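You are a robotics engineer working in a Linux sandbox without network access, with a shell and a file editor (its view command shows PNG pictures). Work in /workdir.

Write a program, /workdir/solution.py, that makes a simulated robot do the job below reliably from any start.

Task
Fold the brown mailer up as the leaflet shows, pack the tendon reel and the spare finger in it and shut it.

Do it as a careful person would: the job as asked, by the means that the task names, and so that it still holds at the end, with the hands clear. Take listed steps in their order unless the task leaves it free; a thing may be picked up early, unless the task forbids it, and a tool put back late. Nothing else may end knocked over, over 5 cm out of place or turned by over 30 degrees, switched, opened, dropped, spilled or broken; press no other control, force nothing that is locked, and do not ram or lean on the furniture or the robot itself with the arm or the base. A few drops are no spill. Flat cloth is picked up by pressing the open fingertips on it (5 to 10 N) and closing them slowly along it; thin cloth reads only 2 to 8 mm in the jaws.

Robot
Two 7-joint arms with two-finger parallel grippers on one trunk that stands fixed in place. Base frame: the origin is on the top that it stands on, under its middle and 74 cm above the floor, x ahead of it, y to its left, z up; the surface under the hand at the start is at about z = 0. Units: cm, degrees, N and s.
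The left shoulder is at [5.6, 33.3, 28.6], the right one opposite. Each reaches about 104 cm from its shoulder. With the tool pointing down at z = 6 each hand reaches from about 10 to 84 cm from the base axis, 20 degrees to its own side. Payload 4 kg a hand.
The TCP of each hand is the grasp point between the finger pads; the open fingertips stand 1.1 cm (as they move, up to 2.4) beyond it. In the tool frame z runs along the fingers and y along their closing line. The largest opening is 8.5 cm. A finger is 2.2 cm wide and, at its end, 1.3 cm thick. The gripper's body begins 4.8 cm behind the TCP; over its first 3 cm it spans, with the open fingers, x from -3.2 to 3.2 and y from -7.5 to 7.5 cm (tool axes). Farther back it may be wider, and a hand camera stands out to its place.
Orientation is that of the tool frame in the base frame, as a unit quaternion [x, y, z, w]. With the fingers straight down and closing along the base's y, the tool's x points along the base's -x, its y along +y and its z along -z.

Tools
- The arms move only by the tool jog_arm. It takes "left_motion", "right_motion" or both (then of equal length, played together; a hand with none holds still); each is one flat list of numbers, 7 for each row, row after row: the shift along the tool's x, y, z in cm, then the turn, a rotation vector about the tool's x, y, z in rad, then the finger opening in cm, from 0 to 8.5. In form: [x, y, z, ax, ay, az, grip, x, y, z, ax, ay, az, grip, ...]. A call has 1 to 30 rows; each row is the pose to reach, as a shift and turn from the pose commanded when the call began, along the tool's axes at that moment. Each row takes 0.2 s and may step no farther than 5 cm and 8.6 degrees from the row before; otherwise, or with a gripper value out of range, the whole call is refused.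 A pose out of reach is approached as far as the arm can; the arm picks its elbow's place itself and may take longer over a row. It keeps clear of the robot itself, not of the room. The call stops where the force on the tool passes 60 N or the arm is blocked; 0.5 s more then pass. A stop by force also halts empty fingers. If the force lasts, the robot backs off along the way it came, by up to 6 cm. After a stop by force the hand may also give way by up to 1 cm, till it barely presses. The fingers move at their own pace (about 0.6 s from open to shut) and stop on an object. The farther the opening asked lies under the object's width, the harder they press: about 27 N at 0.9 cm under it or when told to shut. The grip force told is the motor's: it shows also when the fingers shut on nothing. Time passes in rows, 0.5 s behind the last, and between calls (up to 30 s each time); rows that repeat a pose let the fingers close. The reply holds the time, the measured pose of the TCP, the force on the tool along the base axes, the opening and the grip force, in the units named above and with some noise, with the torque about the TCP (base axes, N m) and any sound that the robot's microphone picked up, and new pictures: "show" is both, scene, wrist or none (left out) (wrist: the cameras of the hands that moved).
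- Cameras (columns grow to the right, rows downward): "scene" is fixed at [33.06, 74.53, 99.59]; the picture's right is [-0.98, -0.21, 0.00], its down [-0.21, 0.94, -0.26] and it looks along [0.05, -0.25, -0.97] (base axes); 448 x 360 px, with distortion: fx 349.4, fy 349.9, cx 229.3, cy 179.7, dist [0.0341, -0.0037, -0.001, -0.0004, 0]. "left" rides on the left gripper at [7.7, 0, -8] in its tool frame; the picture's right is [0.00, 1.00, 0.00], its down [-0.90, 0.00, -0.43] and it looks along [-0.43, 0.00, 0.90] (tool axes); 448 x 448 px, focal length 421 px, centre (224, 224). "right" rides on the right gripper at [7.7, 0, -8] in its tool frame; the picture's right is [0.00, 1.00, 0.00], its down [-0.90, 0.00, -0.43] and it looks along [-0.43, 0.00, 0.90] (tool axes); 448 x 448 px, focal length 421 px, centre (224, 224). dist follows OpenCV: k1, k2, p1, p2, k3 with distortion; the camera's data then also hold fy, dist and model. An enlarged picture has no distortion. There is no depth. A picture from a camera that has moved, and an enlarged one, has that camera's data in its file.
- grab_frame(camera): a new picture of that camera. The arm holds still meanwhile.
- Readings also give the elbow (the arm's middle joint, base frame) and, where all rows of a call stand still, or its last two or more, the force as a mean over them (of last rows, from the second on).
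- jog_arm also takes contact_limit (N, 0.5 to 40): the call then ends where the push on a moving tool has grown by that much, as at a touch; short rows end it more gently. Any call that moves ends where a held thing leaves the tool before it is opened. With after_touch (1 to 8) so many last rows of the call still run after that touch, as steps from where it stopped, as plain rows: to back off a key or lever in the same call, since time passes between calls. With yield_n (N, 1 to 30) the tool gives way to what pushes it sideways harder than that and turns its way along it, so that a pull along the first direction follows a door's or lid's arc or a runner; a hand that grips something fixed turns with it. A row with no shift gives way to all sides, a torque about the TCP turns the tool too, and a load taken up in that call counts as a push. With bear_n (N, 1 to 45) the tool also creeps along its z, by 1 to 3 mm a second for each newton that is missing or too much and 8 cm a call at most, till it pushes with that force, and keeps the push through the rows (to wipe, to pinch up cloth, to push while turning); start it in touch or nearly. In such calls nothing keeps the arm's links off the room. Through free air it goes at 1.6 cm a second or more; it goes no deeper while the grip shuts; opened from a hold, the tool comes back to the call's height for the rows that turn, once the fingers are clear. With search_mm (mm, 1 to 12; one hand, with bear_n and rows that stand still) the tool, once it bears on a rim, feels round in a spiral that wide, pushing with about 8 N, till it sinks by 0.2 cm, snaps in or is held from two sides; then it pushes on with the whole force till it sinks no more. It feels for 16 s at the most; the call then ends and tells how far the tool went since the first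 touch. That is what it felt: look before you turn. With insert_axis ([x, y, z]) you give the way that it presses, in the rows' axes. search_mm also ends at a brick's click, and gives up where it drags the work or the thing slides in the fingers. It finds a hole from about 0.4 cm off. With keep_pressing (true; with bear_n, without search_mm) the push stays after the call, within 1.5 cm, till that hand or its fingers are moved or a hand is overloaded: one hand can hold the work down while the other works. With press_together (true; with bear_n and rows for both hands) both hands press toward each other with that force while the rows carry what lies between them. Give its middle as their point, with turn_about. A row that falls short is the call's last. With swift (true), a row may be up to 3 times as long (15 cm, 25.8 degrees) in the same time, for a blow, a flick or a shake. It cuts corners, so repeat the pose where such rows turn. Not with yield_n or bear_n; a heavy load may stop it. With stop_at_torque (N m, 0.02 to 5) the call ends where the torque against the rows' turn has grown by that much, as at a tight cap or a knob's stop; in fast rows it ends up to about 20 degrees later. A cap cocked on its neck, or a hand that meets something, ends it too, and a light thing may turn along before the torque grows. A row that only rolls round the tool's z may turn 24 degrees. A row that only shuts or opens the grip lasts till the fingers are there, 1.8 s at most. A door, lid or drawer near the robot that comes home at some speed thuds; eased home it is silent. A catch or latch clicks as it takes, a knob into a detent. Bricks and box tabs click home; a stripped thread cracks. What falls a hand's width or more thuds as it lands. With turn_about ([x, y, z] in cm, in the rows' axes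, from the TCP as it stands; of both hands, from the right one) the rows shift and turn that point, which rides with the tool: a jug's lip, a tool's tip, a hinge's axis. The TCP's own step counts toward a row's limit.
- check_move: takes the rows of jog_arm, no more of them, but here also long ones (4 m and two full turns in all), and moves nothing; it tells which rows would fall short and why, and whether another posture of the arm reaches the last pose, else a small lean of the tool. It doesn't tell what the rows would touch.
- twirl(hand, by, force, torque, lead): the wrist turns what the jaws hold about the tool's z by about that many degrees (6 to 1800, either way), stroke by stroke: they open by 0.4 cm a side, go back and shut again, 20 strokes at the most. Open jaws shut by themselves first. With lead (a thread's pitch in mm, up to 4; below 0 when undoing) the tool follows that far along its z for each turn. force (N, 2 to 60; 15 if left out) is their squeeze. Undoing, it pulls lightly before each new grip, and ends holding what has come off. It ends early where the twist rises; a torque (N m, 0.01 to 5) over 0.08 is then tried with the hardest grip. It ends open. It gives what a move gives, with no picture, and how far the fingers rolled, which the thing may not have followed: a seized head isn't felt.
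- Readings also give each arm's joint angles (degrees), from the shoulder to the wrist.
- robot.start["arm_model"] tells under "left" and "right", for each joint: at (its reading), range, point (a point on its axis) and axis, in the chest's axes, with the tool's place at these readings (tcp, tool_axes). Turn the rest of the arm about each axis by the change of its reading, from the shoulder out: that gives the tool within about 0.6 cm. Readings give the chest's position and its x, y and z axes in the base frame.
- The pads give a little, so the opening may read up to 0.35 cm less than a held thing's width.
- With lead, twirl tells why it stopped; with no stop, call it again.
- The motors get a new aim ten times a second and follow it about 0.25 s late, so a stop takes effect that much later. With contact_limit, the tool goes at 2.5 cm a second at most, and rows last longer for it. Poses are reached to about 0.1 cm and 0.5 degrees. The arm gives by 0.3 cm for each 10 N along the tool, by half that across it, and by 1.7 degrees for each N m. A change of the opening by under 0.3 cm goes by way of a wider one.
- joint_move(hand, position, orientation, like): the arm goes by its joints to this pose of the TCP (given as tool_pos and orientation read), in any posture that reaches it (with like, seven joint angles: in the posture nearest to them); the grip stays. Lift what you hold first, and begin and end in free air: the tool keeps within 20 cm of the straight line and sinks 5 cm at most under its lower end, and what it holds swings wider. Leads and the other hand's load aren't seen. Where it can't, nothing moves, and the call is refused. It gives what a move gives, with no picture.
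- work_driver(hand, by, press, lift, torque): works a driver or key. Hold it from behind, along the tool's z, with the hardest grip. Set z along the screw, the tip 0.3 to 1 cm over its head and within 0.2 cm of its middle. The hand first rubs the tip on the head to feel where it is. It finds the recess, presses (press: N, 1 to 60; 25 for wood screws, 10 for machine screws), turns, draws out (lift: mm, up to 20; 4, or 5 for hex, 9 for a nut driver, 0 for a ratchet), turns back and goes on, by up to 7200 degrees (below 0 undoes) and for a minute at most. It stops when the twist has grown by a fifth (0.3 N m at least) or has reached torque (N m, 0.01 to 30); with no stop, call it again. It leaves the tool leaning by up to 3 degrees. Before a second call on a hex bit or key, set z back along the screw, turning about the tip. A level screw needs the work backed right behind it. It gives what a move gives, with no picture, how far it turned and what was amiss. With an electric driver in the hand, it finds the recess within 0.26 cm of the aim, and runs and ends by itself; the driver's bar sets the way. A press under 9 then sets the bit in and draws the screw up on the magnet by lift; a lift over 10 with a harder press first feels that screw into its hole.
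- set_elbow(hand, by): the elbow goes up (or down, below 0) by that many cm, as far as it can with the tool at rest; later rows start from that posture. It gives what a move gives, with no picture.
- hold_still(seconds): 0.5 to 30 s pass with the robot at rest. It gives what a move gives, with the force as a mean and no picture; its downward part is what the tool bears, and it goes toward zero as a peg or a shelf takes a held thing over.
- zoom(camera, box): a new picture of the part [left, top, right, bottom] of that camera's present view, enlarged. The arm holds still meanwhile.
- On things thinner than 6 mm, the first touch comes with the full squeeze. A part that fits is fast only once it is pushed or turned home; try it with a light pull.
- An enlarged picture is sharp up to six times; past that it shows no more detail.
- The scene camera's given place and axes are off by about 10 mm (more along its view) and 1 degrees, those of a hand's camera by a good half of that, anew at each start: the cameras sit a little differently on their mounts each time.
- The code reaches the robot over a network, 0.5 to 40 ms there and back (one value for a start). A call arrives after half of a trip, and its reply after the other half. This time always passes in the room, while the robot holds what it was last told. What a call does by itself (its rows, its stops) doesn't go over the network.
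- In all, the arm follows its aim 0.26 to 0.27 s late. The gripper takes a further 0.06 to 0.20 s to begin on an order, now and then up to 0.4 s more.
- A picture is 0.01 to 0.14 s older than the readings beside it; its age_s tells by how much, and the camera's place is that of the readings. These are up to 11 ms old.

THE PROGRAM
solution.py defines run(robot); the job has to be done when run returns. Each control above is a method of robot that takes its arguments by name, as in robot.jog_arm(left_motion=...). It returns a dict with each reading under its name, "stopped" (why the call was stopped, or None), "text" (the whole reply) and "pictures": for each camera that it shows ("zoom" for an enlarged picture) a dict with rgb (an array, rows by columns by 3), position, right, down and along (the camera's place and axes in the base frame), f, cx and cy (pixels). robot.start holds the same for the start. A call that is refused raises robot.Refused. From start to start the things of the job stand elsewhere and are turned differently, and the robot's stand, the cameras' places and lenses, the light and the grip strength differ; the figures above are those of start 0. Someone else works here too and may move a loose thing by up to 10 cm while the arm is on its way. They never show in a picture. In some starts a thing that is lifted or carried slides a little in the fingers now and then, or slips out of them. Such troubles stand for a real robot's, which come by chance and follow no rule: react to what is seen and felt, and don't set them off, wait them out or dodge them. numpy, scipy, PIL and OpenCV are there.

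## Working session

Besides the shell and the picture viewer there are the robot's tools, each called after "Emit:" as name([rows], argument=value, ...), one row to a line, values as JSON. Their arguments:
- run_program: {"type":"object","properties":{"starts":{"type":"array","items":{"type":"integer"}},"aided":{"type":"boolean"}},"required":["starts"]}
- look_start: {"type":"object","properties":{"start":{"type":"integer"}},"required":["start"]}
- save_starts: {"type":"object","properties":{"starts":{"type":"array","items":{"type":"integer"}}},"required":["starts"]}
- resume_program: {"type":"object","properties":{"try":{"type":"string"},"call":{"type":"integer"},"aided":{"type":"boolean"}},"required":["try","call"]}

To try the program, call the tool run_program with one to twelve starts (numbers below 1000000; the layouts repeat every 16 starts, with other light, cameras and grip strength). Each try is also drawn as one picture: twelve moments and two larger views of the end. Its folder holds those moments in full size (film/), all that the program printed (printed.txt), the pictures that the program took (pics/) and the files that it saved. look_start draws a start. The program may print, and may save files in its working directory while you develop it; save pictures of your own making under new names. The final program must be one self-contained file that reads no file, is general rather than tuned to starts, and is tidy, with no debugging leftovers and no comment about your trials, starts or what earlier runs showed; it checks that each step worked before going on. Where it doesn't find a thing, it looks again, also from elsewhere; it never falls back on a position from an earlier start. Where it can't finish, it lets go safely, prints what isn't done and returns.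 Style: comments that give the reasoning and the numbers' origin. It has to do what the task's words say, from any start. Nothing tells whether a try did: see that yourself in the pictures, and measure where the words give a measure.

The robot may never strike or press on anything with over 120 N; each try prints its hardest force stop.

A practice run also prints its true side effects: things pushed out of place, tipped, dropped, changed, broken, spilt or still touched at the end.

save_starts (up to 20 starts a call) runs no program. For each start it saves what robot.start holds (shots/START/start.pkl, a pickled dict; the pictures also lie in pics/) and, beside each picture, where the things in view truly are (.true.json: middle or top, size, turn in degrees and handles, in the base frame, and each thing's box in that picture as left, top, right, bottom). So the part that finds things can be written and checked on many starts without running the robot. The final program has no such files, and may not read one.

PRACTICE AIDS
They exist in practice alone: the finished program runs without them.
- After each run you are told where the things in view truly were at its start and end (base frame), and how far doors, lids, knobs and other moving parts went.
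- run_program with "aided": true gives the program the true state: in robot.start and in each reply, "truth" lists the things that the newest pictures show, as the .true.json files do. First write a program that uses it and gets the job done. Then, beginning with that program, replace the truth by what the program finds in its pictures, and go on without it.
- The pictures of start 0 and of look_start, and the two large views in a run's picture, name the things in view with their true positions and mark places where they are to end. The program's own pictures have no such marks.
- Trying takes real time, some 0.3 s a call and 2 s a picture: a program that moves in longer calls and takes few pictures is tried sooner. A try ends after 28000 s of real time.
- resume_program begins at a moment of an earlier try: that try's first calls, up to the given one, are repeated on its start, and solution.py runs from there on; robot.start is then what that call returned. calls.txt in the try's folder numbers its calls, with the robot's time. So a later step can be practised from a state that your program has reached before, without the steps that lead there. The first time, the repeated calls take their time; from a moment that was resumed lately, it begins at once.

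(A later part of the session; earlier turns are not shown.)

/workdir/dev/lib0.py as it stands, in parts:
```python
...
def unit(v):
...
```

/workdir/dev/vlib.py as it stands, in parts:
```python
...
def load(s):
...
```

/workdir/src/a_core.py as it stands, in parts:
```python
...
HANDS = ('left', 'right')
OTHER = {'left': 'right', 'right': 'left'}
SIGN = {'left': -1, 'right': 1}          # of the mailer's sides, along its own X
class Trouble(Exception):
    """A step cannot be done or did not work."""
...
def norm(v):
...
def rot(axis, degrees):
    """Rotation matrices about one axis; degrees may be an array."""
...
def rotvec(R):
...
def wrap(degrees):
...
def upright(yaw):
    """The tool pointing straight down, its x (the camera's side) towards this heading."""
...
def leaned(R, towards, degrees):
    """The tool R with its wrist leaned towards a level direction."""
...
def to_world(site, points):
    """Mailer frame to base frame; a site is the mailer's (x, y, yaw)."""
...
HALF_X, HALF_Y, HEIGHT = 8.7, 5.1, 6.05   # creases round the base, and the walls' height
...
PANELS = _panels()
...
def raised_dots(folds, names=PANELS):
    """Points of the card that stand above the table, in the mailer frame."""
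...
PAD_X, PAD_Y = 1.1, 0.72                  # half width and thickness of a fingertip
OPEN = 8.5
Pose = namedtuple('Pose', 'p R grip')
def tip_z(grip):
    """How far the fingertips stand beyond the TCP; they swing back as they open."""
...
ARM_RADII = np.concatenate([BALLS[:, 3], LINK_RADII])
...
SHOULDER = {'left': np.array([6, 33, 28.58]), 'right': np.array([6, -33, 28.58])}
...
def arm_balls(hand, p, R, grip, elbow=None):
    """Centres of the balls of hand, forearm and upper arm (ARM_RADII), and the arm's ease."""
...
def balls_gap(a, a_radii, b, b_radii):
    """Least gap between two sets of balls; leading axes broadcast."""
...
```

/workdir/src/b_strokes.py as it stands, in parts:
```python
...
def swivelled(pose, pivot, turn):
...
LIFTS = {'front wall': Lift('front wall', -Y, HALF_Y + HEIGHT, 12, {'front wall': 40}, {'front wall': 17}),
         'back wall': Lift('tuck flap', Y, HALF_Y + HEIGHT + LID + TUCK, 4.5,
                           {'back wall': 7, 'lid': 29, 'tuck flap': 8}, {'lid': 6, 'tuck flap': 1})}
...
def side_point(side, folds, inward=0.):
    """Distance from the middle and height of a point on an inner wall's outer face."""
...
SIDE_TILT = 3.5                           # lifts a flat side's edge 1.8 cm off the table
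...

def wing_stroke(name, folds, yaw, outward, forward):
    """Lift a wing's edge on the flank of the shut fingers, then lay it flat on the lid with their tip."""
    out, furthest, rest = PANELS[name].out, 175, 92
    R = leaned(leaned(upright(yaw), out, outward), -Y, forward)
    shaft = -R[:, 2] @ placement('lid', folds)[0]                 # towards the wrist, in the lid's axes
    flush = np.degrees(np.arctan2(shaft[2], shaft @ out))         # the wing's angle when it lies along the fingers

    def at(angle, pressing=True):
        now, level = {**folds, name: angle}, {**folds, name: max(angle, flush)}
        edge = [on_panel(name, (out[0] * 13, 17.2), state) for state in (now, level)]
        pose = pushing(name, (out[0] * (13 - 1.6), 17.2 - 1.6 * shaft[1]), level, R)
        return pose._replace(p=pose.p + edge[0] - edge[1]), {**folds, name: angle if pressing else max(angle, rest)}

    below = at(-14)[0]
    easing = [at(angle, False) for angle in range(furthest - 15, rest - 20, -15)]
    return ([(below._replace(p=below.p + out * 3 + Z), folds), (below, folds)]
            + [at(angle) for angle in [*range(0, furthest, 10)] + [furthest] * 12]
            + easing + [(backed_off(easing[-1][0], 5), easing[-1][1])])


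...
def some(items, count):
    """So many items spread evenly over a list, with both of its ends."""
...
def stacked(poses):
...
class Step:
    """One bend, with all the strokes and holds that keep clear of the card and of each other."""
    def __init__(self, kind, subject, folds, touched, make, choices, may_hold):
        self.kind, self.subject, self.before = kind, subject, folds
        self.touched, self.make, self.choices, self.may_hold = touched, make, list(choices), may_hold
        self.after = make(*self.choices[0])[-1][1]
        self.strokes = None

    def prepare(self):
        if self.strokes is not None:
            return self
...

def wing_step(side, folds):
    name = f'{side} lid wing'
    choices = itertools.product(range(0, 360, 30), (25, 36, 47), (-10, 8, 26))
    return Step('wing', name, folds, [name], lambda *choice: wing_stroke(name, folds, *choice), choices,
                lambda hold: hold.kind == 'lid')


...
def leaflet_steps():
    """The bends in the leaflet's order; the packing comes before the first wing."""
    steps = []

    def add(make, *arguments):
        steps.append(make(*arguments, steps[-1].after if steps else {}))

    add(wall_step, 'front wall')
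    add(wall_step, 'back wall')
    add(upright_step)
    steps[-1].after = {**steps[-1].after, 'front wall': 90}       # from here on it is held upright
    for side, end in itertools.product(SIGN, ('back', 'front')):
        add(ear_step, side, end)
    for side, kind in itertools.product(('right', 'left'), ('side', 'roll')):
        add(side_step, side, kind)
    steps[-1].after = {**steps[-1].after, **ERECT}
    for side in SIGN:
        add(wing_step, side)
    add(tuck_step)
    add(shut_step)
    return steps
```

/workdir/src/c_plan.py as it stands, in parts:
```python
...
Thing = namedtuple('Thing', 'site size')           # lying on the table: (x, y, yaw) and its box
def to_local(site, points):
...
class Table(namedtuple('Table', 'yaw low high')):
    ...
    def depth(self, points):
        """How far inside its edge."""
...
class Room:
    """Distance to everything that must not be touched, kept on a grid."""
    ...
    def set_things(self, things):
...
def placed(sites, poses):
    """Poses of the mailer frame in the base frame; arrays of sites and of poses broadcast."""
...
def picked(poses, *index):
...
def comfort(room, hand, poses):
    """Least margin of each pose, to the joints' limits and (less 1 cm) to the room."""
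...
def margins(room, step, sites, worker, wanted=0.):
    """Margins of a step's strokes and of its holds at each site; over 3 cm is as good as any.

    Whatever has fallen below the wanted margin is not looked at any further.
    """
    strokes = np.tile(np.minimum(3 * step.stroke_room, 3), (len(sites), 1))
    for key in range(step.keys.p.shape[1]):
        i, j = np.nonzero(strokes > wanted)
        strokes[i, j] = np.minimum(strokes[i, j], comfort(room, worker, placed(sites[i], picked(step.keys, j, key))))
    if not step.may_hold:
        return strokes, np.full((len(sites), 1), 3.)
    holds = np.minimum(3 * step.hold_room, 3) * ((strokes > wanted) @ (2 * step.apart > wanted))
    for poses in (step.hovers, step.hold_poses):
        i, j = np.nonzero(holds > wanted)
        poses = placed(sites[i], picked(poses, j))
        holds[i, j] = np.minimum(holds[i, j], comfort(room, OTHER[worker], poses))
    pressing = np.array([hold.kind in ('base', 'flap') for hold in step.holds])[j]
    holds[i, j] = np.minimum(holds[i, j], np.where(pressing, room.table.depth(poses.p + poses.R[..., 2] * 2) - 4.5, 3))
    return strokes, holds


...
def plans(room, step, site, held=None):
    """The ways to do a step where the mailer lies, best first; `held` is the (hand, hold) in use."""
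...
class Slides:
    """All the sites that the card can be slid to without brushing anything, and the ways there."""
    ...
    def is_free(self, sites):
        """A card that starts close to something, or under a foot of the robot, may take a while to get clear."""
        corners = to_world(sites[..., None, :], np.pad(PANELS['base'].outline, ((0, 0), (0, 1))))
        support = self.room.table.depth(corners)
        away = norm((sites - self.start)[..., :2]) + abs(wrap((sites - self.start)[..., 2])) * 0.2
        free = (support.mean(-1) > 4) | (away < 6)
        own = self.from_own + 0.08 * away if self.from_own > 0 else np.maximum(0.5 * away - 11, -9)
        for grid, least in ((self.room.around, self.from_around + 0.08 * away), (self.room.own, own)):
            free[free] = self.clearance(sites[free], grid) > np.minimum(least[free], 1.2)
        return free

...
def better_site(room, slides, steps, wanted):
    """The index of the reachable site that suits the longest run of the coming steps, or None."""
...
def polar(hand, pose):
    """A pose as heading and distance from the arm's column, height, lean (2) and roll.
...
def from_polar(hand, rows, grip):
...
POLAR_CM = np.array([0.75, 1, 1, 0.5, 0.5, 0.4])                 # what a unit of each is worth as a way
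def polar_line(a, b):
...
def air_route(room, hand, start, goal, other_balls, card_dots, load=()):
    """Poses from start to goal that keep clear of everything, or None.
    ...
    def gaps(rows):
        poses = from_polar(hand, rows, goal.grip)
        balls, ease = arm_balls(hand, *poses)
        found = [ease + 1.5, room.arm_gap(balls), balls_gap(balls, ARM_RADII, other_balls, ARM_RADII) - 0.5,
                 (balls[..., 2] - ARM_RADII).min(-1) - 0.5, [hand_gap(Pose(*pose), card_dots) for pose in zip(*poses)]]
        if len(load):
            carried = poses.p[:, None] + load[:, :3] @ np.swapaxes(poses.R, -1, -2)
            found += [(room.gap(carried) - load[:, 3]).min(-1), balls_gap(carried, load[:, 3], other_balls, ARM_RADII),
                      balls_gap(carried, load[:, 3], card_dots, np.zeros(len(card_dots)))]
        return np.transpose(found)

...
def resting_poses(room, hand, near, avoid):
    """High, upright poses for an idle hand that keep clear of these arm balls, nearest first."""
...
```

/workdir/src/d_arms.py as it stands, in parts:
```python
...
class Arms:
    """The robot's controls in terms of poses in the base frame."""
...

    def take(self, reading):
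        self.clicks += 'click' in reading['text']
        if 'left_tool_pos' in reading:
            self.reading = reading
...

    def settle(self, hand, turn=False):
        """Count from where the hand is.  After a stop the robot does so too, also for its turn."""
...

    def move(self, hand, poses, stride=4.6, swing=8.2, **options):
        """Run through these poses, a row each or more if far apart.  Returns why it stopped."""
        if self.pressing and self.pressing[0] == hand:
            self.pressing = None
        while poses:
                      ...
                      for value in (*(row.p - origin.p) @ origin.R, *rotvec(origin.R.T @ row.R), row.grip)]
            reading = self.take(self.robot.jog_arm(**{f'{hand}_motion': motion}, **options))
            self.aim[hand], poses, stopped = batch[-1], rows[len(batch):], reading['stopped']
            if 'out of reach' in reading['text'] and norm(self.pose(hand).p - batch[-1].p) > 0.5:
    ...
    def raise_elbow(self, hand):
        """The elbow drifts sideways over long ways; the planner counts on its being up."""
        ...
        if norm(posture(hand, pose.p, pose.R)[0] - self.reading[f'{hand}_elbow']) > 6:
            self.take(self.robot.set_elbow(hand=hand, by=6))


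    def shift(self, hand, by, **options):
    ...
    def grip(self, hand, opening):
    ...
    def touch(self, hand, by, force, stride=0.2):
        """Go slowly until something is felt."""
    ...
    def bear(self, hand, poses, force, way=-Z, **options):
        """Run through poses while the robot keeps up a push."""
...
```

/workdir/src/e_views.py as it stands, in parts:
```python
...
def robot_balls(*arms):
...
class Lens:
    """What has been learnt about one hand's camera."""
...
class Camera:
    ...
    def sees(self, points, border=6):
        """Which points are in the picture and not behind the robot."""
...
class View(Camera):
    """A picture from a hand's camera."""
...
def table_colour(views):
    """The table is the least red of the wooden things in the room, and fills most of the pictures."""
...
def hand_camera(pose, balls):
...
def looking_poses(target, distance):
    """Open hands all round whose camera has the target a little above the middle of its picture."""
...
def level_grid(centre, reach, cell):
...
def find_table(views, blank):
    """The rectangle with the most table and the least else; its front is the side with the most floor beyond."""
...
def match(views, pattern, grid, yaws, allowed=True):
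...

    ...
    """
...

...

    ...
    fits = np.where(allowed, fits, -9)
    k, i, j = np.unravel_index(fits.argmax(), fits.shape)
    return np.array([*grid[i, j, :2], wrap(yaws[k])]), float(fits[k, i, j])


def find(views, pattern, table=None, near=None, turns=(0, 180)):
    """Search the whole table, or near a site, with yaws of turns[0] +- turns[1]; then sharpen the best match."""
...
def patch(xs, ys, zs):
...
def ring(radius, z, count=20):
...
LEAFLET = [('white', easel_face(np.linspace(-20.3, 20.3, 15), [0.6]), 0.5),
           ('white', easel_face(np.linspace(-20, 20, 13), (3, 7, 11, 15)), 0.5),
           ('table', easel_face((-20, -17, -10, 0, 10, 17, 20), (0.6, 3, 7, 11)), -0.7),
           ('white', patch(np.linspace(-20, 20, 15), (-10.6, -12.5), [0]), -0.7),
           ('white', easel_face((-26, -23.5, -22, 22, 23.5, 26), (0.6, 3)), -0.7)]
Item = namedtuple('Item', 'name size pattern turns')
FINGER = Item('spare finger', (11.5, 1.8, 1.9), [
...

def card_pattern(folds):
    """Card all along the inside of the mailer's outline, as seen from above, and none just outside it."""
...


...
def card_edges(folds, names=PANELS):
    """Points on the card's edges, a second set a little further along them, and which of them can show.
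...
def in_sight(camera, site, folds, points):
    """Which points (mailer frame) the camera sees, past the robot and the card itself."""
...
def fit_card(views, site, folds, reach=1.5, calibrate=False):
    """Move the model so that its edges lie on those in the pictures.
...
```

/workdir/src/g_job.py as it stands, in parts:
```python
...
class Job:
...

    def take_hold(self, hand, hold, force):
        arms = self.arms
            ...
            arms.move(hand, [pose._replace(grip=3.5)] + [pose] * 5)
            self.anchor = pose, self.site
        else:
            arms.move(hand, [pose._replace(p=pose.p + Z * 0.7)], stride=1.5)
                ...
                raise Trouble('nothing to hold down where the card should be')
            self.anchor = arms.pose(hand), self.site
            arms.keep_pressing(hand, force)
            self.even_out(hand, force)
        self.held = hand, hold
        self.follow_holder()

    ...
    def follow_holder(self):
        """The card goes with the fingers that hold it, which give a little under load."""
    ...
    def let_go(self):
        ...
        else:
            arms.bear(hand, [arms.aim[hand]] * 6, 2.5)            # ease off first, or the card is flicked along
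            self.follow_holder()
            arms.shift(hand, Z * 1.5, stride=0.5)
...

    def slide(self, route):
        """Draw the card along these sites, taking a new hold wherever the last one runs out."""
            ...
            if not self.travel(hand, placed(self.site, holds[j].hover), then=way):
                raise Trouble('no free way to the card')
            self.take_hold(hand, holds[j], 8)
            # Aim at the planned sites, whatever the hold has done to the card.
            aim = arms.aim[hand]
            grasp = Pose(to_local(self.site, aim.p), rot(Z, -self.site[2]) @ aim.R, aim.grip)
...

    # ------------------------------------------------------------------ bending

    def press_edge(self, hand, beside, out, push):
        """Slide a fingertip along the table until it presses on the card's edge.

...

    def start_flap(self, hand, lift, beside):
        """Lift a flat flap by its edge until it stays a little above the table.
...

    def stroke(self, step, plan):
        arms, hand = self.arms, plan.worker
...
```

```bash
cd /workdir; cp src/g_job.py dev/old_g_job.py; python - <<'E'
p='src/c_plan.py'; s=open(p).read()
s=s.replace("own = self.from_own + 0.08 * away if self.from_own > 0 else np.maximum(0.5 * away - 11, -9)","own = (self.from_own if self.from_own > 0 else -99) + 0.08 * away")
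s=s.replace('''    strokes = np.tile(np.minimum(3 * step.stroke_room, 3), (len(sites), 1))
''','''    strokes = np.tile(np.minimum(3 * step.stroke_room, step.limit[worker]), (len(sites), 1))
''')
s=s.replace('''                      balls_gap(carried, load[:, 3], card_dots, np.zeros(len(card_dots)))]''','''                      balls_gap(carried, load[:, 3], card_dots, np.zeros(len(card_dots))),
                      room.table.depth(poses.p) - 4]                  # what slips out is to land on the table''')
open(p,'w').write(s)

p='src/b_strokes.py'; s=open(p).read()
s=s.replace('''        self.strokes = None

''','''        self.strokes = None
        self.limit = dict.fromkeys(HANDS, 3.)                     # on the margin that a hand has with each stroke

''')
s=s.replace('''def wing_step(side''','''def pack_step(item, folds):
    choices = itertools.product((item.camera, item.camera + 180), (0, -15, 15, -30, 30))
    return Step('pack', item, folds, ['front wall'], lambda *choice: pack_stroke(item, folds, *choice), choices, None)


def wing_step(side''')
s=s.replace('''def wing_stroke(name''','''# The reel goes to the back and the spare finger across the front, clear of where the wings and the
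# tuck flap come down.  `camera` is the hand's heading there, `tips` their height above the item's underside.
Item = namedtuple('Item', 'name size place camera tips yaws')
REEL = Item('tendon reel', (5, 5, 1.7), (1.0, 1.6), 90, 0.35, range(0, 360, 20))
FINGER = Item('spare finger', (11.5, 1.8, 1.9), (0, -2.1), 0, 0.7, (0, 180))
SQUEEZE = 1.2                             # asked under an item's width: the full grip
OVER_FLOOR = 1.8                          # from this high on, an item is lowered by feel


def grasp(item, camera, lean):
    """The hand round an item that lies at the origin, leaned about its closing line."""
    R, width = leaned(upright(camera), upright(camera)[:, 0], lean), item.size[1]
    pad = Z * (item.tips + PAD_X * abs(R[2, 0]) - 0.6 * R[2, 2])  # 0.6 up from the tips
    return Pose(pad - R[:, 2] * (tip_z(width) - 0.6), R, width)


def pack_stroke(item, folds, camera, lean):
    pose = grasp(item, camera, lean)
    return [(pose._replace(p=pose.p + (*item.place, height)), folds) for height in (10, 7.5, 4.5, OVER_FLOOR)]


def wing_stroke(name''')
s=s.replace('''    """The bends in the leaflet's order; the packing comes before the first wing."""''','''    """The bends in the leaflet's order, with the packing as soon as the box stands."""''')
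s=s.replace('''    for side in SIGN:
        add(wing_step, side)''','''    for item in (REEL, FINGER):
        add(pack_step, item)
    for side in SIGN:
        add(wing_step, side)''')
open(p,'w').write(s)

p='src/e_views.py'; s=open(p).read()
a=s.index("Item = namedtuple"); b=s.index("def card_pattern")
s=s[:a]+'''LOOKS = {
    FINGER: [('red', patch((-5.3, -4.5, 3.95, 5.3), (-0.3, 0.3), [1.5]), 0.35), ('red', patch((-6.3, -3.6, 3.1, 6.3), (-0.3, 0.3), [1.5]), -0.2),
             ('blue', patch((-2.3, -1.5, -0.65), (-0.55, 0.55), [1.5]), 0.35),
             ('wood', patch(np.linspace(-4.5, 4, 9), (-1.4, 1.4), [1.5]), 0.3), ('wood', patch(np.linspace(-4.5, 4, 9), (-0.6, 0.6), [1.5]), -0.3)],
    REEL: [('dark', ring(2.15, 1.7), 0.6), ('dark', ring(0.8, 1.7, 6), 0.4), ('dark', ring(2.9, 1.7), -0.6), ('dark', ring(3.8, 1.7), -0.4)]}


def find_item(views, item, table, near=None):
    return find(views, LOOKS[item], table, near, (0, 180 * (item is FINGER)))


'''+s[b:]
s=s.replace('''    k, i, j = np.unravel_index(fits.argmax(), fits.shape)
    return np.array([*grid[i, j, :2], wrap(yaws[k])]), float(fits[k, i, j])''','''    best, cells = np.unravel_index(fits.argmax(), fits.shape), np.argwhere(fits >= fits.max() - 0.01)
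    k, i, j = cells[(abs(cells - best) <= 8).all(1)].T            # the middle of a flat top
    return np.array([*grid[i, j, :2].mean(0), wrap(yaws[k].mean())]), float(fits[best])''')
open(p,'w').write(s)

p='src/d_arms.py'; s=open(p).read()
s=s.replace('''            reading = self.take(self.robot.jog_arm(**{f'{hand}_motion': motion}, **options))
''','''            reading = self.call('jog_arm', **{f'{hand}_motion': motion}, **options)
''')
s=s.replace('''    def take(self, reading):
        self.clicks''','''    def call(self, control, **arguments):
        try:
            reading = getattr(self.robot, control)(**arguments)
        except self.robot.Refused as refusal:
            raise Trouble(f'{control} was refused: {refusal}') from refusal
        self.clicks''')
s=s.replace("self.take(self.robot.set_elbow(hand=hand, by=6))\n\n","self.call('set_elbow', hand=hand, by=6)\n")
s=s.replace("**options)\n\n\n    def keep_pressing","**options)\n\n    def keep_pressing")
open(p,'w').write(s)
E
cat > src/f_looking.py <<'E'

# ---------------------------------------------------------------------------- getting about

class Flying:
    """Takes the hands through the air, past all that is known to be there."""

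    def __init__(self, robot):
        self.arms, self.room = Arms(robot), Room()
        self.site = None                  # of the mailer
        self.seen = {}                    # its fold angles, as last seen
        self.held = None                  # (hand, hold) while it is being held

    def card_dots(self):
        return raised_dots({}) if self.site is None else to_world(self.site, raised_dots(self.seen))

    def fly(self, hand, route):
        arms = self.arms
        # The route's poses are 1.5 cm apart: take longer strides except next to its ends.
        rows = [pose for k, pose in enumerate(route, 1 - len(route))
                if k % (2 if min(-k, k + len(route)) < 7 else 3) == 0]
        arms.settle(hand)
        stopped = arms.move(hand, rows)
        there = arms.pose(hand)
        if stopped or norm(there.p - route[-1].p) > 1 or norm(rotvec(there.R.T @ route[-1].R)) > 0.06:
            raise Trouble(f'the {hand} hand did not get where it was sent ({stopped or "out of reach"})')
        arms.raise_elbow(hand)
        arms.settle(hand)

    def try_flights(self, flights):
        """Do these (hand, goal) flights one after the other, provided that there is a way for all."""
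        arms, routes = self.arms, []
        poses, balls = ({hand: get(hand) for hand in HANDS} for get in (arms.pose, arms.balls))
        for hand, goal in flights:
            routes.append(air_route(self.room, hand, poses[hand], goal, balls[OTHER[hand]], self.card_dots(), arms.loads.get(hand, ())))
            if routes[-1] is None:
                return False
            poses[hand], balls[hand] = goal, arm_balls(hand, *goal)[0]
        for (hand, _), route in zip(flights, routes):
            self.fly(hand, route)
        return True

    def asides(self, hand, poses):
        """A few flights that put an idle hand where the other one can take these poses."""
        avoid = np.concatenate([arm_balls(OTHER[hand], *poses)[0], self.arms.balls(OTHER[hand])[None]])
        return [(hand, pose) for pose in resting_poses(self.room, hand, self.arms.aim[hand], avoid)[:45:15]]

    def travel(self, hand, goal, then=None):
        """Fly one hand; the other one steps aside if it is in the way.

        `then` are the poses that this hand is to work through, with the other one above the card's reach.
        """
        idle, poses = OTHER[hand], stacked([goal]) if then is None else then
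        clear = (balls_gap(self.arms.balls(idle), ARM_RADII, arm_balls(hand, *poses)[0], ARM_RADII).min() > 3
                 and (then is None or self.arms.pose(idle).p[2] > 25))
        return ((clear and self.try_flights([(hand, goal)]))
                or any(self.try_flights([aside, (hand, goal)]) for aside in self.asides(idle, poses)))

    def meet(self, goals):
        """Fly both hands to their goals, in whichever order leaves room."""
        orders = [[(hand, goals[hand]) for hand in order] for order in (HANDS, HANDS[::-1])]
        return (any(self.try_flights(order) for order in orders)
                or any(self.try_flights([aside, first, second]) for first, second in orders
                       for aside in self.asides(second[0], stacked([first[1]]))))


# ---------------------------------------------------------------------------- looking

class Looking(Flying):
    """Finds things with the hands' cameras; the fixed one is too coarse for the card's edges."""

    def __init__(self, robot):
        super().__init__(robot)
        self.lenses = {hand: Lens() for hand in HANDS}
        self.lying = {}                   # the sites of the items that are still on the table

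    def view(self, hand):
        picture = self.arms.call('grab_frame', camera=hand)['pictures'][hand]
        return View(picture, robot_balls(*map(self.arms.balls, HANDS)), self.lenses[hand])

    def look_round(self, inwards):
        """Six pictures from each hand, turned round high up and this far towards the robot's middle."""
        arms, rows, views = self.arms, {}, []
        middle = np.mean([[SHOULDER[hand], arms.pose(hand).p] for hand in HANDS], (0, 1))
        for hand in HANDS:
            pose = arms.pose(hand)
            rows[hand] = polar(hand, pose._replace(p=pose.p + inwards * unit((middle - pose.p) * [1, 1, 0])))
            rows[hand][1:5] = np.clip(rows[hand][1], 28, 44), 44, 0, 0
            arms.shift(hand, Z * max(38 - pose.p[2], 0))
            if not self.try_flights([(hand, picked(from_polar(hand, [rows[hand]], OPEN), 0))]):
                rows[hand] = polar(hand, arms.pose(hand))
        for hand, row in rows.items():
            for roll in np.arange(-150, 151, 60) * (-1 if row[5] > 0 else 1):
                goal = np.r_[row[:5], roll]
                arms.move(hand, [Pose(*pose) for pose in zip(*from_polar(hand, polar_line(row, goal)[::-4][::-1], OPEN))])
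                views.append(self.view(hand))
                row = goal
            self.lenses[hand].wood = self.lenses[hand].wood or table_colour(views[-6:])
        return views

    def survey(self):
        """Find the blank, the table, the leaflet and the items."""
        views = []
        for inwards in (10, 16, -12):
            views += self.look_round(inwards)
            site, match = find(views, card_pattern({}))
            if match > 0.5:
                self.site = fit_card(views, site, {}, calibrate=True).site
                table = find_table(views, self.site)
                leaflet, match = find(views, LEAFLET, table, None, (table.yaw, 25))
                if match > 0.5:
                    break
        else:
            raise Trouble('the blank and its leaflet were not found')
        self.room = Room(table, leaflet)
        for item in LOOKS:
            self.note(item, find_item(views, item, table)[0])
        # The flat blank is a known pattern: seen from several sides, it shows how each camera sits on its mount.
        close = []
        for hand in HANDS * 3:
            close += self.look_at_card(close, [hand])
        fit = fit_card(views + close, self.site, {}, calibrate=True)
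        self.site = fit.site
        if fit.share < 0.75:
            self.find_card()
        for item in LOOKS:
            self.locate(item)

    def look_at(self, target, distance, hands=HANDS, unlike=(), worth=lambda camera: 0):
        """A list with one picture of the target, from another side than the views `unlike`; or an empty one.

        `worth` tells how many cm of travel a camera's place is worth.
        """
        arms, poses, options = self.arms, looking_poses(target, distance), []
        busy = set(arms.loads) | set(self.held[:1] if self.held else ())
        for hand in set(hands) - busy:
            now, other = polar(hand, arms.pose(hand)), arms.balls(OTHER[hand])
            for k in np.nonzero(comfort(self.room, hand, poses) > 1)[0]:
                pose = picked(poses, k)
                balls = arm_balls(hand, *pose)[0]
                crowded, camera = balls_gap(balls, ARM_RADII, other, ARM_RADII) < 3, hand_camera(pose, robot_balls(balls, other))
                if not (crowded and busy) and camera.sees(np.array([target]))[0]:
                    novel = min([0.7 * distance] + [norm(camera.p - view.p) for view in unlike]) / distance
                    cost = norm((polar(hand, pose) - now) * POLAR_CM) + 60 * crowded
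                    options.append((cost - 150 * novel - worth(camera), hand, k))
        for _, hand, k in sorted(options)[:12:2]:
            if self.try_flights([(hand, picked(poses, k))]) if busy else self.travel(hand, picked(poses, k)):
                return [self.view(hand)]
        return []

    def look_at_card(self, unlike, hands=HANDS, names=(), wide=False):
        """A picture with many of the card's edges in it, above all those of the panels named."""
        sets = [points[shows] for points, _, shows in (card_edges(self.seen, part) for part in (PANELS, names) if part)]
        sets[0] = sets[0][::3]
        middle = np.mean([(points.min(0) + points.max(0)) / 2 for points in sets], 0)

        def worth(camera):
            return sum(200 * in_sight(camera, self.site, self.seen, points).mean() for points in sets)

        for distance in (55, 46) if wide else (46, 38, 55) if len(self.seen) < 2 else (40, 48, 33):
            views = self.look_at(to_world(self.site, middle), distance, hands, unlike, worth)
            if views:
                return views
        return []

    def find_card(self, names=()):
        """Measure the site and the folds anew; the panels named may be far from where they are expected."""
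        views = self.look_at_card([], names=names)
        for wide in (False, True, True):
            views += self.look_at_card(views, names=names, wide=wide)
            fit = read_card(views, self.site, self.seen, names)
            if fit.share < SURE:                                  # somebody may have moved it
                site = find(views, card_pattern(self.seen), self.room.table, self.site, (self.site[2], 40))[0]
                fit = max(fit, read_card(views, site, self.seen, names), key=lambda fit: fit.share)
            if fit.share >= SURE and fit.doubt < 0.25:
                self.site, self.seen = fit.site, fit.folds
                return
        raise Trouble('the mailer was not found again')

    def card_has_moved(self, hands=HANDS):
        """A glance from where the hands stand.  It only raises the alarm: so close up, few edges show."""
        fit = fit_card([self.view(hand) for hand in hands], self.site, self.seen)
        moved = norm((fit.site - self.site) * [1, 1, 0.2])
        return fit.doubt < 9 and (fit.share < 0.45 or moved > 0.6)

    def note(self, item, site):
        """Where an item lies on the table now; None once it is taken."""
        self.lying = {other: place for other, place in {**self.lying, item: site}.items() if place is not None}
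        self.room.set_things([Thing(place, other.size) for other, place in self.lying.items()])

    def locate(self, item, near=None):
        """Find an item close up; failing that from further off, and at last all over the table."""
        table, near = self.room.table, self.lying[item] if near is None else near
        views, spots = [], level_grid((15, 0), 75, 25).reshape(-1, 3)
        spots = spots[table.depth(spots) > 3]
        spots = [near * [1, 1, 0]] * 2 + list(spots[np.argsort(norm(spots - near * [1, 1, 0]))])
        for spot in [None] + spots:
            if spot is not None:
                views += self.look_at(spot, 48, unlike=views[-1:])
                near, match = find_item(views[-1:], item, table) if views else (near, 0)
                if match < 0.5:
                    continue
            close = self.look_at(near * [1, 1, 0], 26) or self.look_at(near * [1, 1, 0], 34)
            site, match = find_item(close, item, table, near) if close else (near, 0)
            if match > 0.7:
                return self.note(item, site)
        raise Trouble(f'the {item.name} was not found')
E
python - <<'E'
s=open('/workdir/dev/old_g_job.py').read()
hold=s[s.index("    def take_hold"):s.index("    def slide(")]
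slide=s[s.index("    def slide("):s.index("    # ------------------------------------------------------------------ bending")]
bend=s[s.index("    def press_edge"):s.index("    def stroke(")]
bend=''.join(l for l in bend.splitlines(True) if not l.rstrip().endswith('#dev'))
slide=slide.replace('''                raise Trouble('no free way to the card')
            self.take_hold''','''                raise Trouble('no free way to the card')
            if k == 0 and self.moved_meanwhile([hand]):
                raise Trouble('the card has been moved')
            self.take_hold''')
hold=hold.replace('''            self.anchor = pose, self.site
''','''            self.anchor, self.held = (pose, self.site), (hand, hold)
            if not 0.08 < arms.pose(hand).grip < 0.7:
                raise Trouble('the jaws did not shut on the card')
            if hold.kind == 'pinch':
                self.seen = {**self.seen, 'front wall': 90}
''')
hold=hold.replace('''            self.anchor = arms.pose(hand), self.site
''','''            self.anchor, self.held = (arms.pose(hand), self.site), (hand, hold)
''').replace("        self.held = hand, hold\n","")
hold=hold.replace('''        else:
            arms.bear(hand, [arms.aim[hand]] * 6, 2.5)''','''            if hold.kind == 'pinch' and not any(f'{side} outer wall' in self.folds for side in SIGN):
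                self.seen = {**self.seen, 'front wall': 78}       # it springs back until a side holds it
        else:
            arms.bear(hand, [arms.aim[hand]] * 6, 2.5)''')
open('/workdir/src/g_job.py','w').write('''

# ---------------------------------------------------------------------------- holding and sliding the card

class Holding(Looking):
    def __init__(self, robot):
        super().__init__(robot)
        self.folds = {}                   # the angles that the steps so far were meant to leave
        self.anchor = None                # the holder's pose and the site when it first touched
        self.false_alarms = 0

    def moved_meanwhile(self, hands=HANDS):
        """Whether a glance before touching the card called for a proper look, which is then done."""
        if self.false_alarms or not self.card_has_moved(hands):
            self.false_alarms = 0
            return False
        before = self.site
        self.find_card()
        self.false_alarms = norm((self.site - before) * [1, 1, 0.2]) < 1.5
        return True

'''+hold+slide+'''
# ---------------------------------------------------------------------------- bending

class Bending(Holding):
'''+bend+'''    def wall_path(self, step, hand, path):
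        """Start a wall that lies flat, and return the rest of its stroke from where the edge is felt."""
        arms, lift = self.arms, LIFTS[step.subject]
        if sum(self.seen.get(name, 0) for name in step.touched) > 25:
            return path[4:]
        for _ in range(4):
            felt = self.start_flap(hand, lift, path[1])
            if felt is not None:
                break
        else:
            raise Trouble('the edge kept slipping off the finger')
        # Take the edge anew, now well up on the finger.
        out, offset = rot(Z, self.site[2]) @ lift.out, felt - path[2].p
        path[7] = path[7]._replace(p=path[7].p + out * 0.3)
        arms.move(hand, shifted(path[4:8], offset), stride=2.5)
        arms.bear(hand, [arms.aim[hand]] * 9, 0.7 * lift.push, -out)
        return shifted(path[8:], offset + out * ((arms.aim[hand].p - path[7].p - offset) @ out + 0.3))

    def raise_side(self, step, hand, path):
        """The holder tilts the card about the far side's crease meanwhile."""
        arms, holder = self.arms, OTHER[hand]
        out, level = rot(Z, self.site[2]) @ X * SIGN[step.subject], arms.aim[holder]
        tilt = self.site * [1, 1, 0] - out * HALF_X, rot(np.cross(out, Z), SIDE_TILT)
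        path, offset = [swivelled(pose, *tilt) for pose in path], 0
        arms.move(holder, [swivelled(level, *tilt)] * 2, swing=1)
        arms.move(hand, [path[1]], stride=1.5)
        if side_point(step.subject, self.seen)[1] < 1.2:          # still flat: feel for its edge
            arms.bear(hand, [arms.aim[hand]] * 12, 3.5, -out)
            offset = out * np.clip((arms.aim[hand].p - path[2].p) @ out + 0.2, -1, 1)
        stopped = arms.move(hand, shifted(path[3:], offset))
        arms.move(holder, [level] * 2, swing=1)
        return stopped

    def bend(self, step, plan):
        arms, hand = self.arms, plan.worker
        path = [placed(self.site, pose) for pose in plan.stroke]
        if step.kind == 'side':
            stopped = self.raise_side(step, hand, path)
        elif step.kind == 'wall':
            stopped = arms.move(hand, self.wall_path(step, hand, path))
        elif arms.move(hand, [path[1]], contact_limit=5):
            stopped = 'a finger met the card too early'
        elif step.kind == 'upright':
            # Near 150 degrees the ears come up against the sides; from there on it takes force and time.
            lowest = np.argmin([pose.p[2] for pose in path])
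            arms.move(hand, path[2:lowest])
            arms.bear(hand, [arms.aim[hand]] * 60, 35)
            stopped = arms.move(hand, path[lowest:])
        else:
            stopped = arms.move(hand, path[2:])
        if self.held:
            self.follow_holder()
        if stopped:
            raise Trouble(stopped)


# ---------------------------------------------------------------------------- packing

class Packing(Bending):
    def picks(self, item, hand, stroke):
        """(margin, pose, its turn from the stroke's) of the best way to pick an item up for a stroke."""
        site, pose = self.lying[item], stroke[-1]
        sites = site + np.outer(item.yaws, Z)
        poses = placed(sites, Pose(pose.p - (*item.place, OVER_FLOOR), pose.R, np.full(len(sites), min(pose.grip + 3.2, OPEN))))
        self.note(item, None)
        margin = np.minimum(comfort(self.room, hand, poses), comfort(self.room, hand, poses._replace(p=poses.p + Z * 9))) + 0.7
        self.note(item, site)
        goal = polar(hand, placed(self.site, pose))[5]
        best = np.argmax([min(least, 2.5) - abs(polar(hand, picked(poses, k))[5] - goal) / 200 for k, least in enumerate(margin)])
        return margin[best], picked(poses, best)

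    def is_holding(self, item, hand):
        return abs(self.arms.pose(hand).grip - item.size[1]) < 0.65

    def pick(self, item, hand, stroke):
        """Look once more from just above, since the item may have been moved; then take it and lift it."""
        arms = self.arms
        for _ in range(5):
            before, (margin, pose) = self.lying[item], self.picks(item, hand, stroke)
            if margin < 0 or not self.travel(hand, pose._replace(p=pose.p + Z * 9), then=stacked([pose])):
                raise Trouble(f'the {hand} hand cannot get at the {item.name}')
            site, match = find_item([self.view(hand)], item, self.room.table, before)
            self.note(item, site) if match > 0.7 else self.locate(item)
            pose = self.picks(item, hand, stroke)[1]
            if norm(pose.p + Z * 9 - arms.pose(hand).p) < 2 and norm(rotvec(pose.R.T @ arms.pose(hand).R)) < 0.2:
                break
        else:
            raise Trouble(f'the {item.name} keeps being moved')
        arms.move(hand, shifted([pose], Z * 9) + shifted([pose], Z * 3))
        if arms.move(hand, [pose], contact_limit=4):
            raise Trouble(f'a finger came down on the {item.name}')
        arms.grip(hand, item.size[1] - SQUEEZE)
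        if not self.is_holding(item, hand):
            raise Trouble(f'the jaws missed the {item.name}')
        half = np.array(item.size) / 2
        balls = to_world(self.lying[item], np.linspace(half[1] - half[0], half[0] - half[1], 5)[:, None] * X + half[2] * Z)
        arms.loads[hand] = np.column_stack([(balls - pose.p) @ pose.R, np.full(5, half[1] + 0.4)])
        self.carried = item, hand, arms.aim[hand]
        self.note(item, None)
        if arms.shift(hand, Z * 4, stride=1) or not self.is_holding(item, hand):
            raise Trouble(f'the {item.name} slipped out')

    def set_down(self, pose):
        """Lower what is carried to a pose, then on until it or the hand touches, and let go."""
        arms, (item, hand, _) = self.arms, self.carried
        if arms.move(hand, [pose._replace(grip=item.size[1] - SQUEEZE)], contact_limit=4) and arms.pose(hand).p[2] > pose.p[2] + 1.2:
            arms.shift(hand, Z * 3)
            raise Trouble(f'the {item.name} met something on its way down')
        if not self.is_holding(item, hand):
            raise Trouble(f'the {item.name} slipped out')
        arms.touch(hand, Z * (pose.p[2] - OVER_FLOOR - 0.2 - arms.pose(hand).p[2]), 1.5)
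        arms.loads, self.carried = {}, None
        arms.shift(hand, Z * 0.1)
        arms.grip(hand, item.size[1] + 0.8)
        arms.shift(hand, Z * 10, stride=2)

    def pack(self, step, plan):
        item, hand = step.subject, plan.worker
        self.pick(item, hand, plan.stroke)
        for _ in range(3):
            path = [placed(self.site, pose._replace(grip=item.size[1] - SQUEEZE)) for pose in plan.stroke]
            if not self.travel(hand, path[0], then=stacked(path)):
                raise Trouble('no free way to the box')
            if not self.moved_meanwhile([hand]):
                break
        self.set_down(path[-1])
        self.last_seen = to_world(self.site, (*item.place, 0))

    def is_packed(self, item):
        """Look into the box.  If the item is not there, it is looked for on the table."""
        views = []
        for _ in range(2):
            spot = to_world(self.site, (*item.place, 1.7))
            views += self.look_at(spot, 30, unlike=views, worth=lambda camera: 300 * in_sight(
                camera, self.site, self.seen, ring(2.5, 1.7) + (*item.place, 0)).mean())
            site, match = find_item(views[-1:], item, None, spot) if views else (spot, 0)
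            if match > 0.55 and (abs(to_local(self.site, site * [1, 1, 0]))[:2] < (HALF_X - 2, HALF_Y - 0.5)).all():
                return True
        return False


# ---------------------------------------------------------------------------- the job

class Job(Packing):
    carried = None                        # (item, hand, the pose that it was picked up in)

    def choose(self, steps):
        """The ways to do the first of these steps, after sliding the card if it has none where it lies."""
        step = steps[0]
        for later in steps:
            if later.kind == 'pack' and step.kind == 'pack':
                later.limit = {hand: np.array([min(self.picks(later.subject, hand, stroke)[0] * 3, 3) for stroke in later.prepare().strokes])
                               for hand in HANDS}
        plan = next(plans(self.room, step, self.site, self.held), None)
        if plan is None or plan.margin < (0.8 if self.folds else 0.2):
            self.let_go()
            slides = Slides(self.room, self.site, self.folds)
            cell = better_site(self.room, slides, steps, 0.9)
            if cell is None and plan is None:
                cell = better_site(self.room, slides, steps[:1], 0.25)
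            if cell is not None and slides.cost[cell] > 0:
                self.slide(slides.route(cell))
                self.find_card()
        return list(itertools.islice(plans(self.room, step, self.site, self.held), 0, 24, 6))

    def get_ready(self, plan):
        """Bring both hands to the start of a plan, if there is a way, without a new hold being taken yet."""
        holder, start = OTHER[plan.worker], placed(self.site, plan.stroke[0])
        if self.held and self.held[0] == holder and self.held[1] is plan.hold and self.try_flights([(plan.worker, start)]):
            return True
        self.let_go()
        if plan.hold is None:
            return self.travel(plan.worker, start, then=placed(self.site, stacked(some(plan.stroke, 9))))
        return self.meet({plan.worker: start, holder: placed(self.site, plan.hold.hover)})

    def attempt(self, steps):
        """One try at the first of these steps.  Returns whether the hands got as far as doing it."""
        step, options = steps[0], self.choose(steps)
        if not options:
            raise Trouble('no place where the hands can do it')
        if step.kind == 'pack':
            self.let_go()
            self.pack(step, options[0])
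            return True
        plan = next(filter(self.get_ready, options), None)
        if plan is None:
            raise Trouble('no free way to the card')
        if not self.held and self.moved_meanwhile(HANDS if plan.hold else [plan.worker]):
            return False
        if plan.hold and not self.held:
            self.take_hold(OTHER[plan.worker], plan.hold, 25 if plan.hold.kind == 'rim' else 36)
        self.seen = {**self.seen, **{name: angle for name, angle in step.after.items() if angle != step.before.get(name)}}
        self.bend(step, plan)
        return True
''')
E
grep -n "carrying" src/*.py
```

```text
src/d_arms.py:11:        self.carrying = False
src/d_arms.py:64:                if 'held thing left' not in stopped or self.carrying:
```

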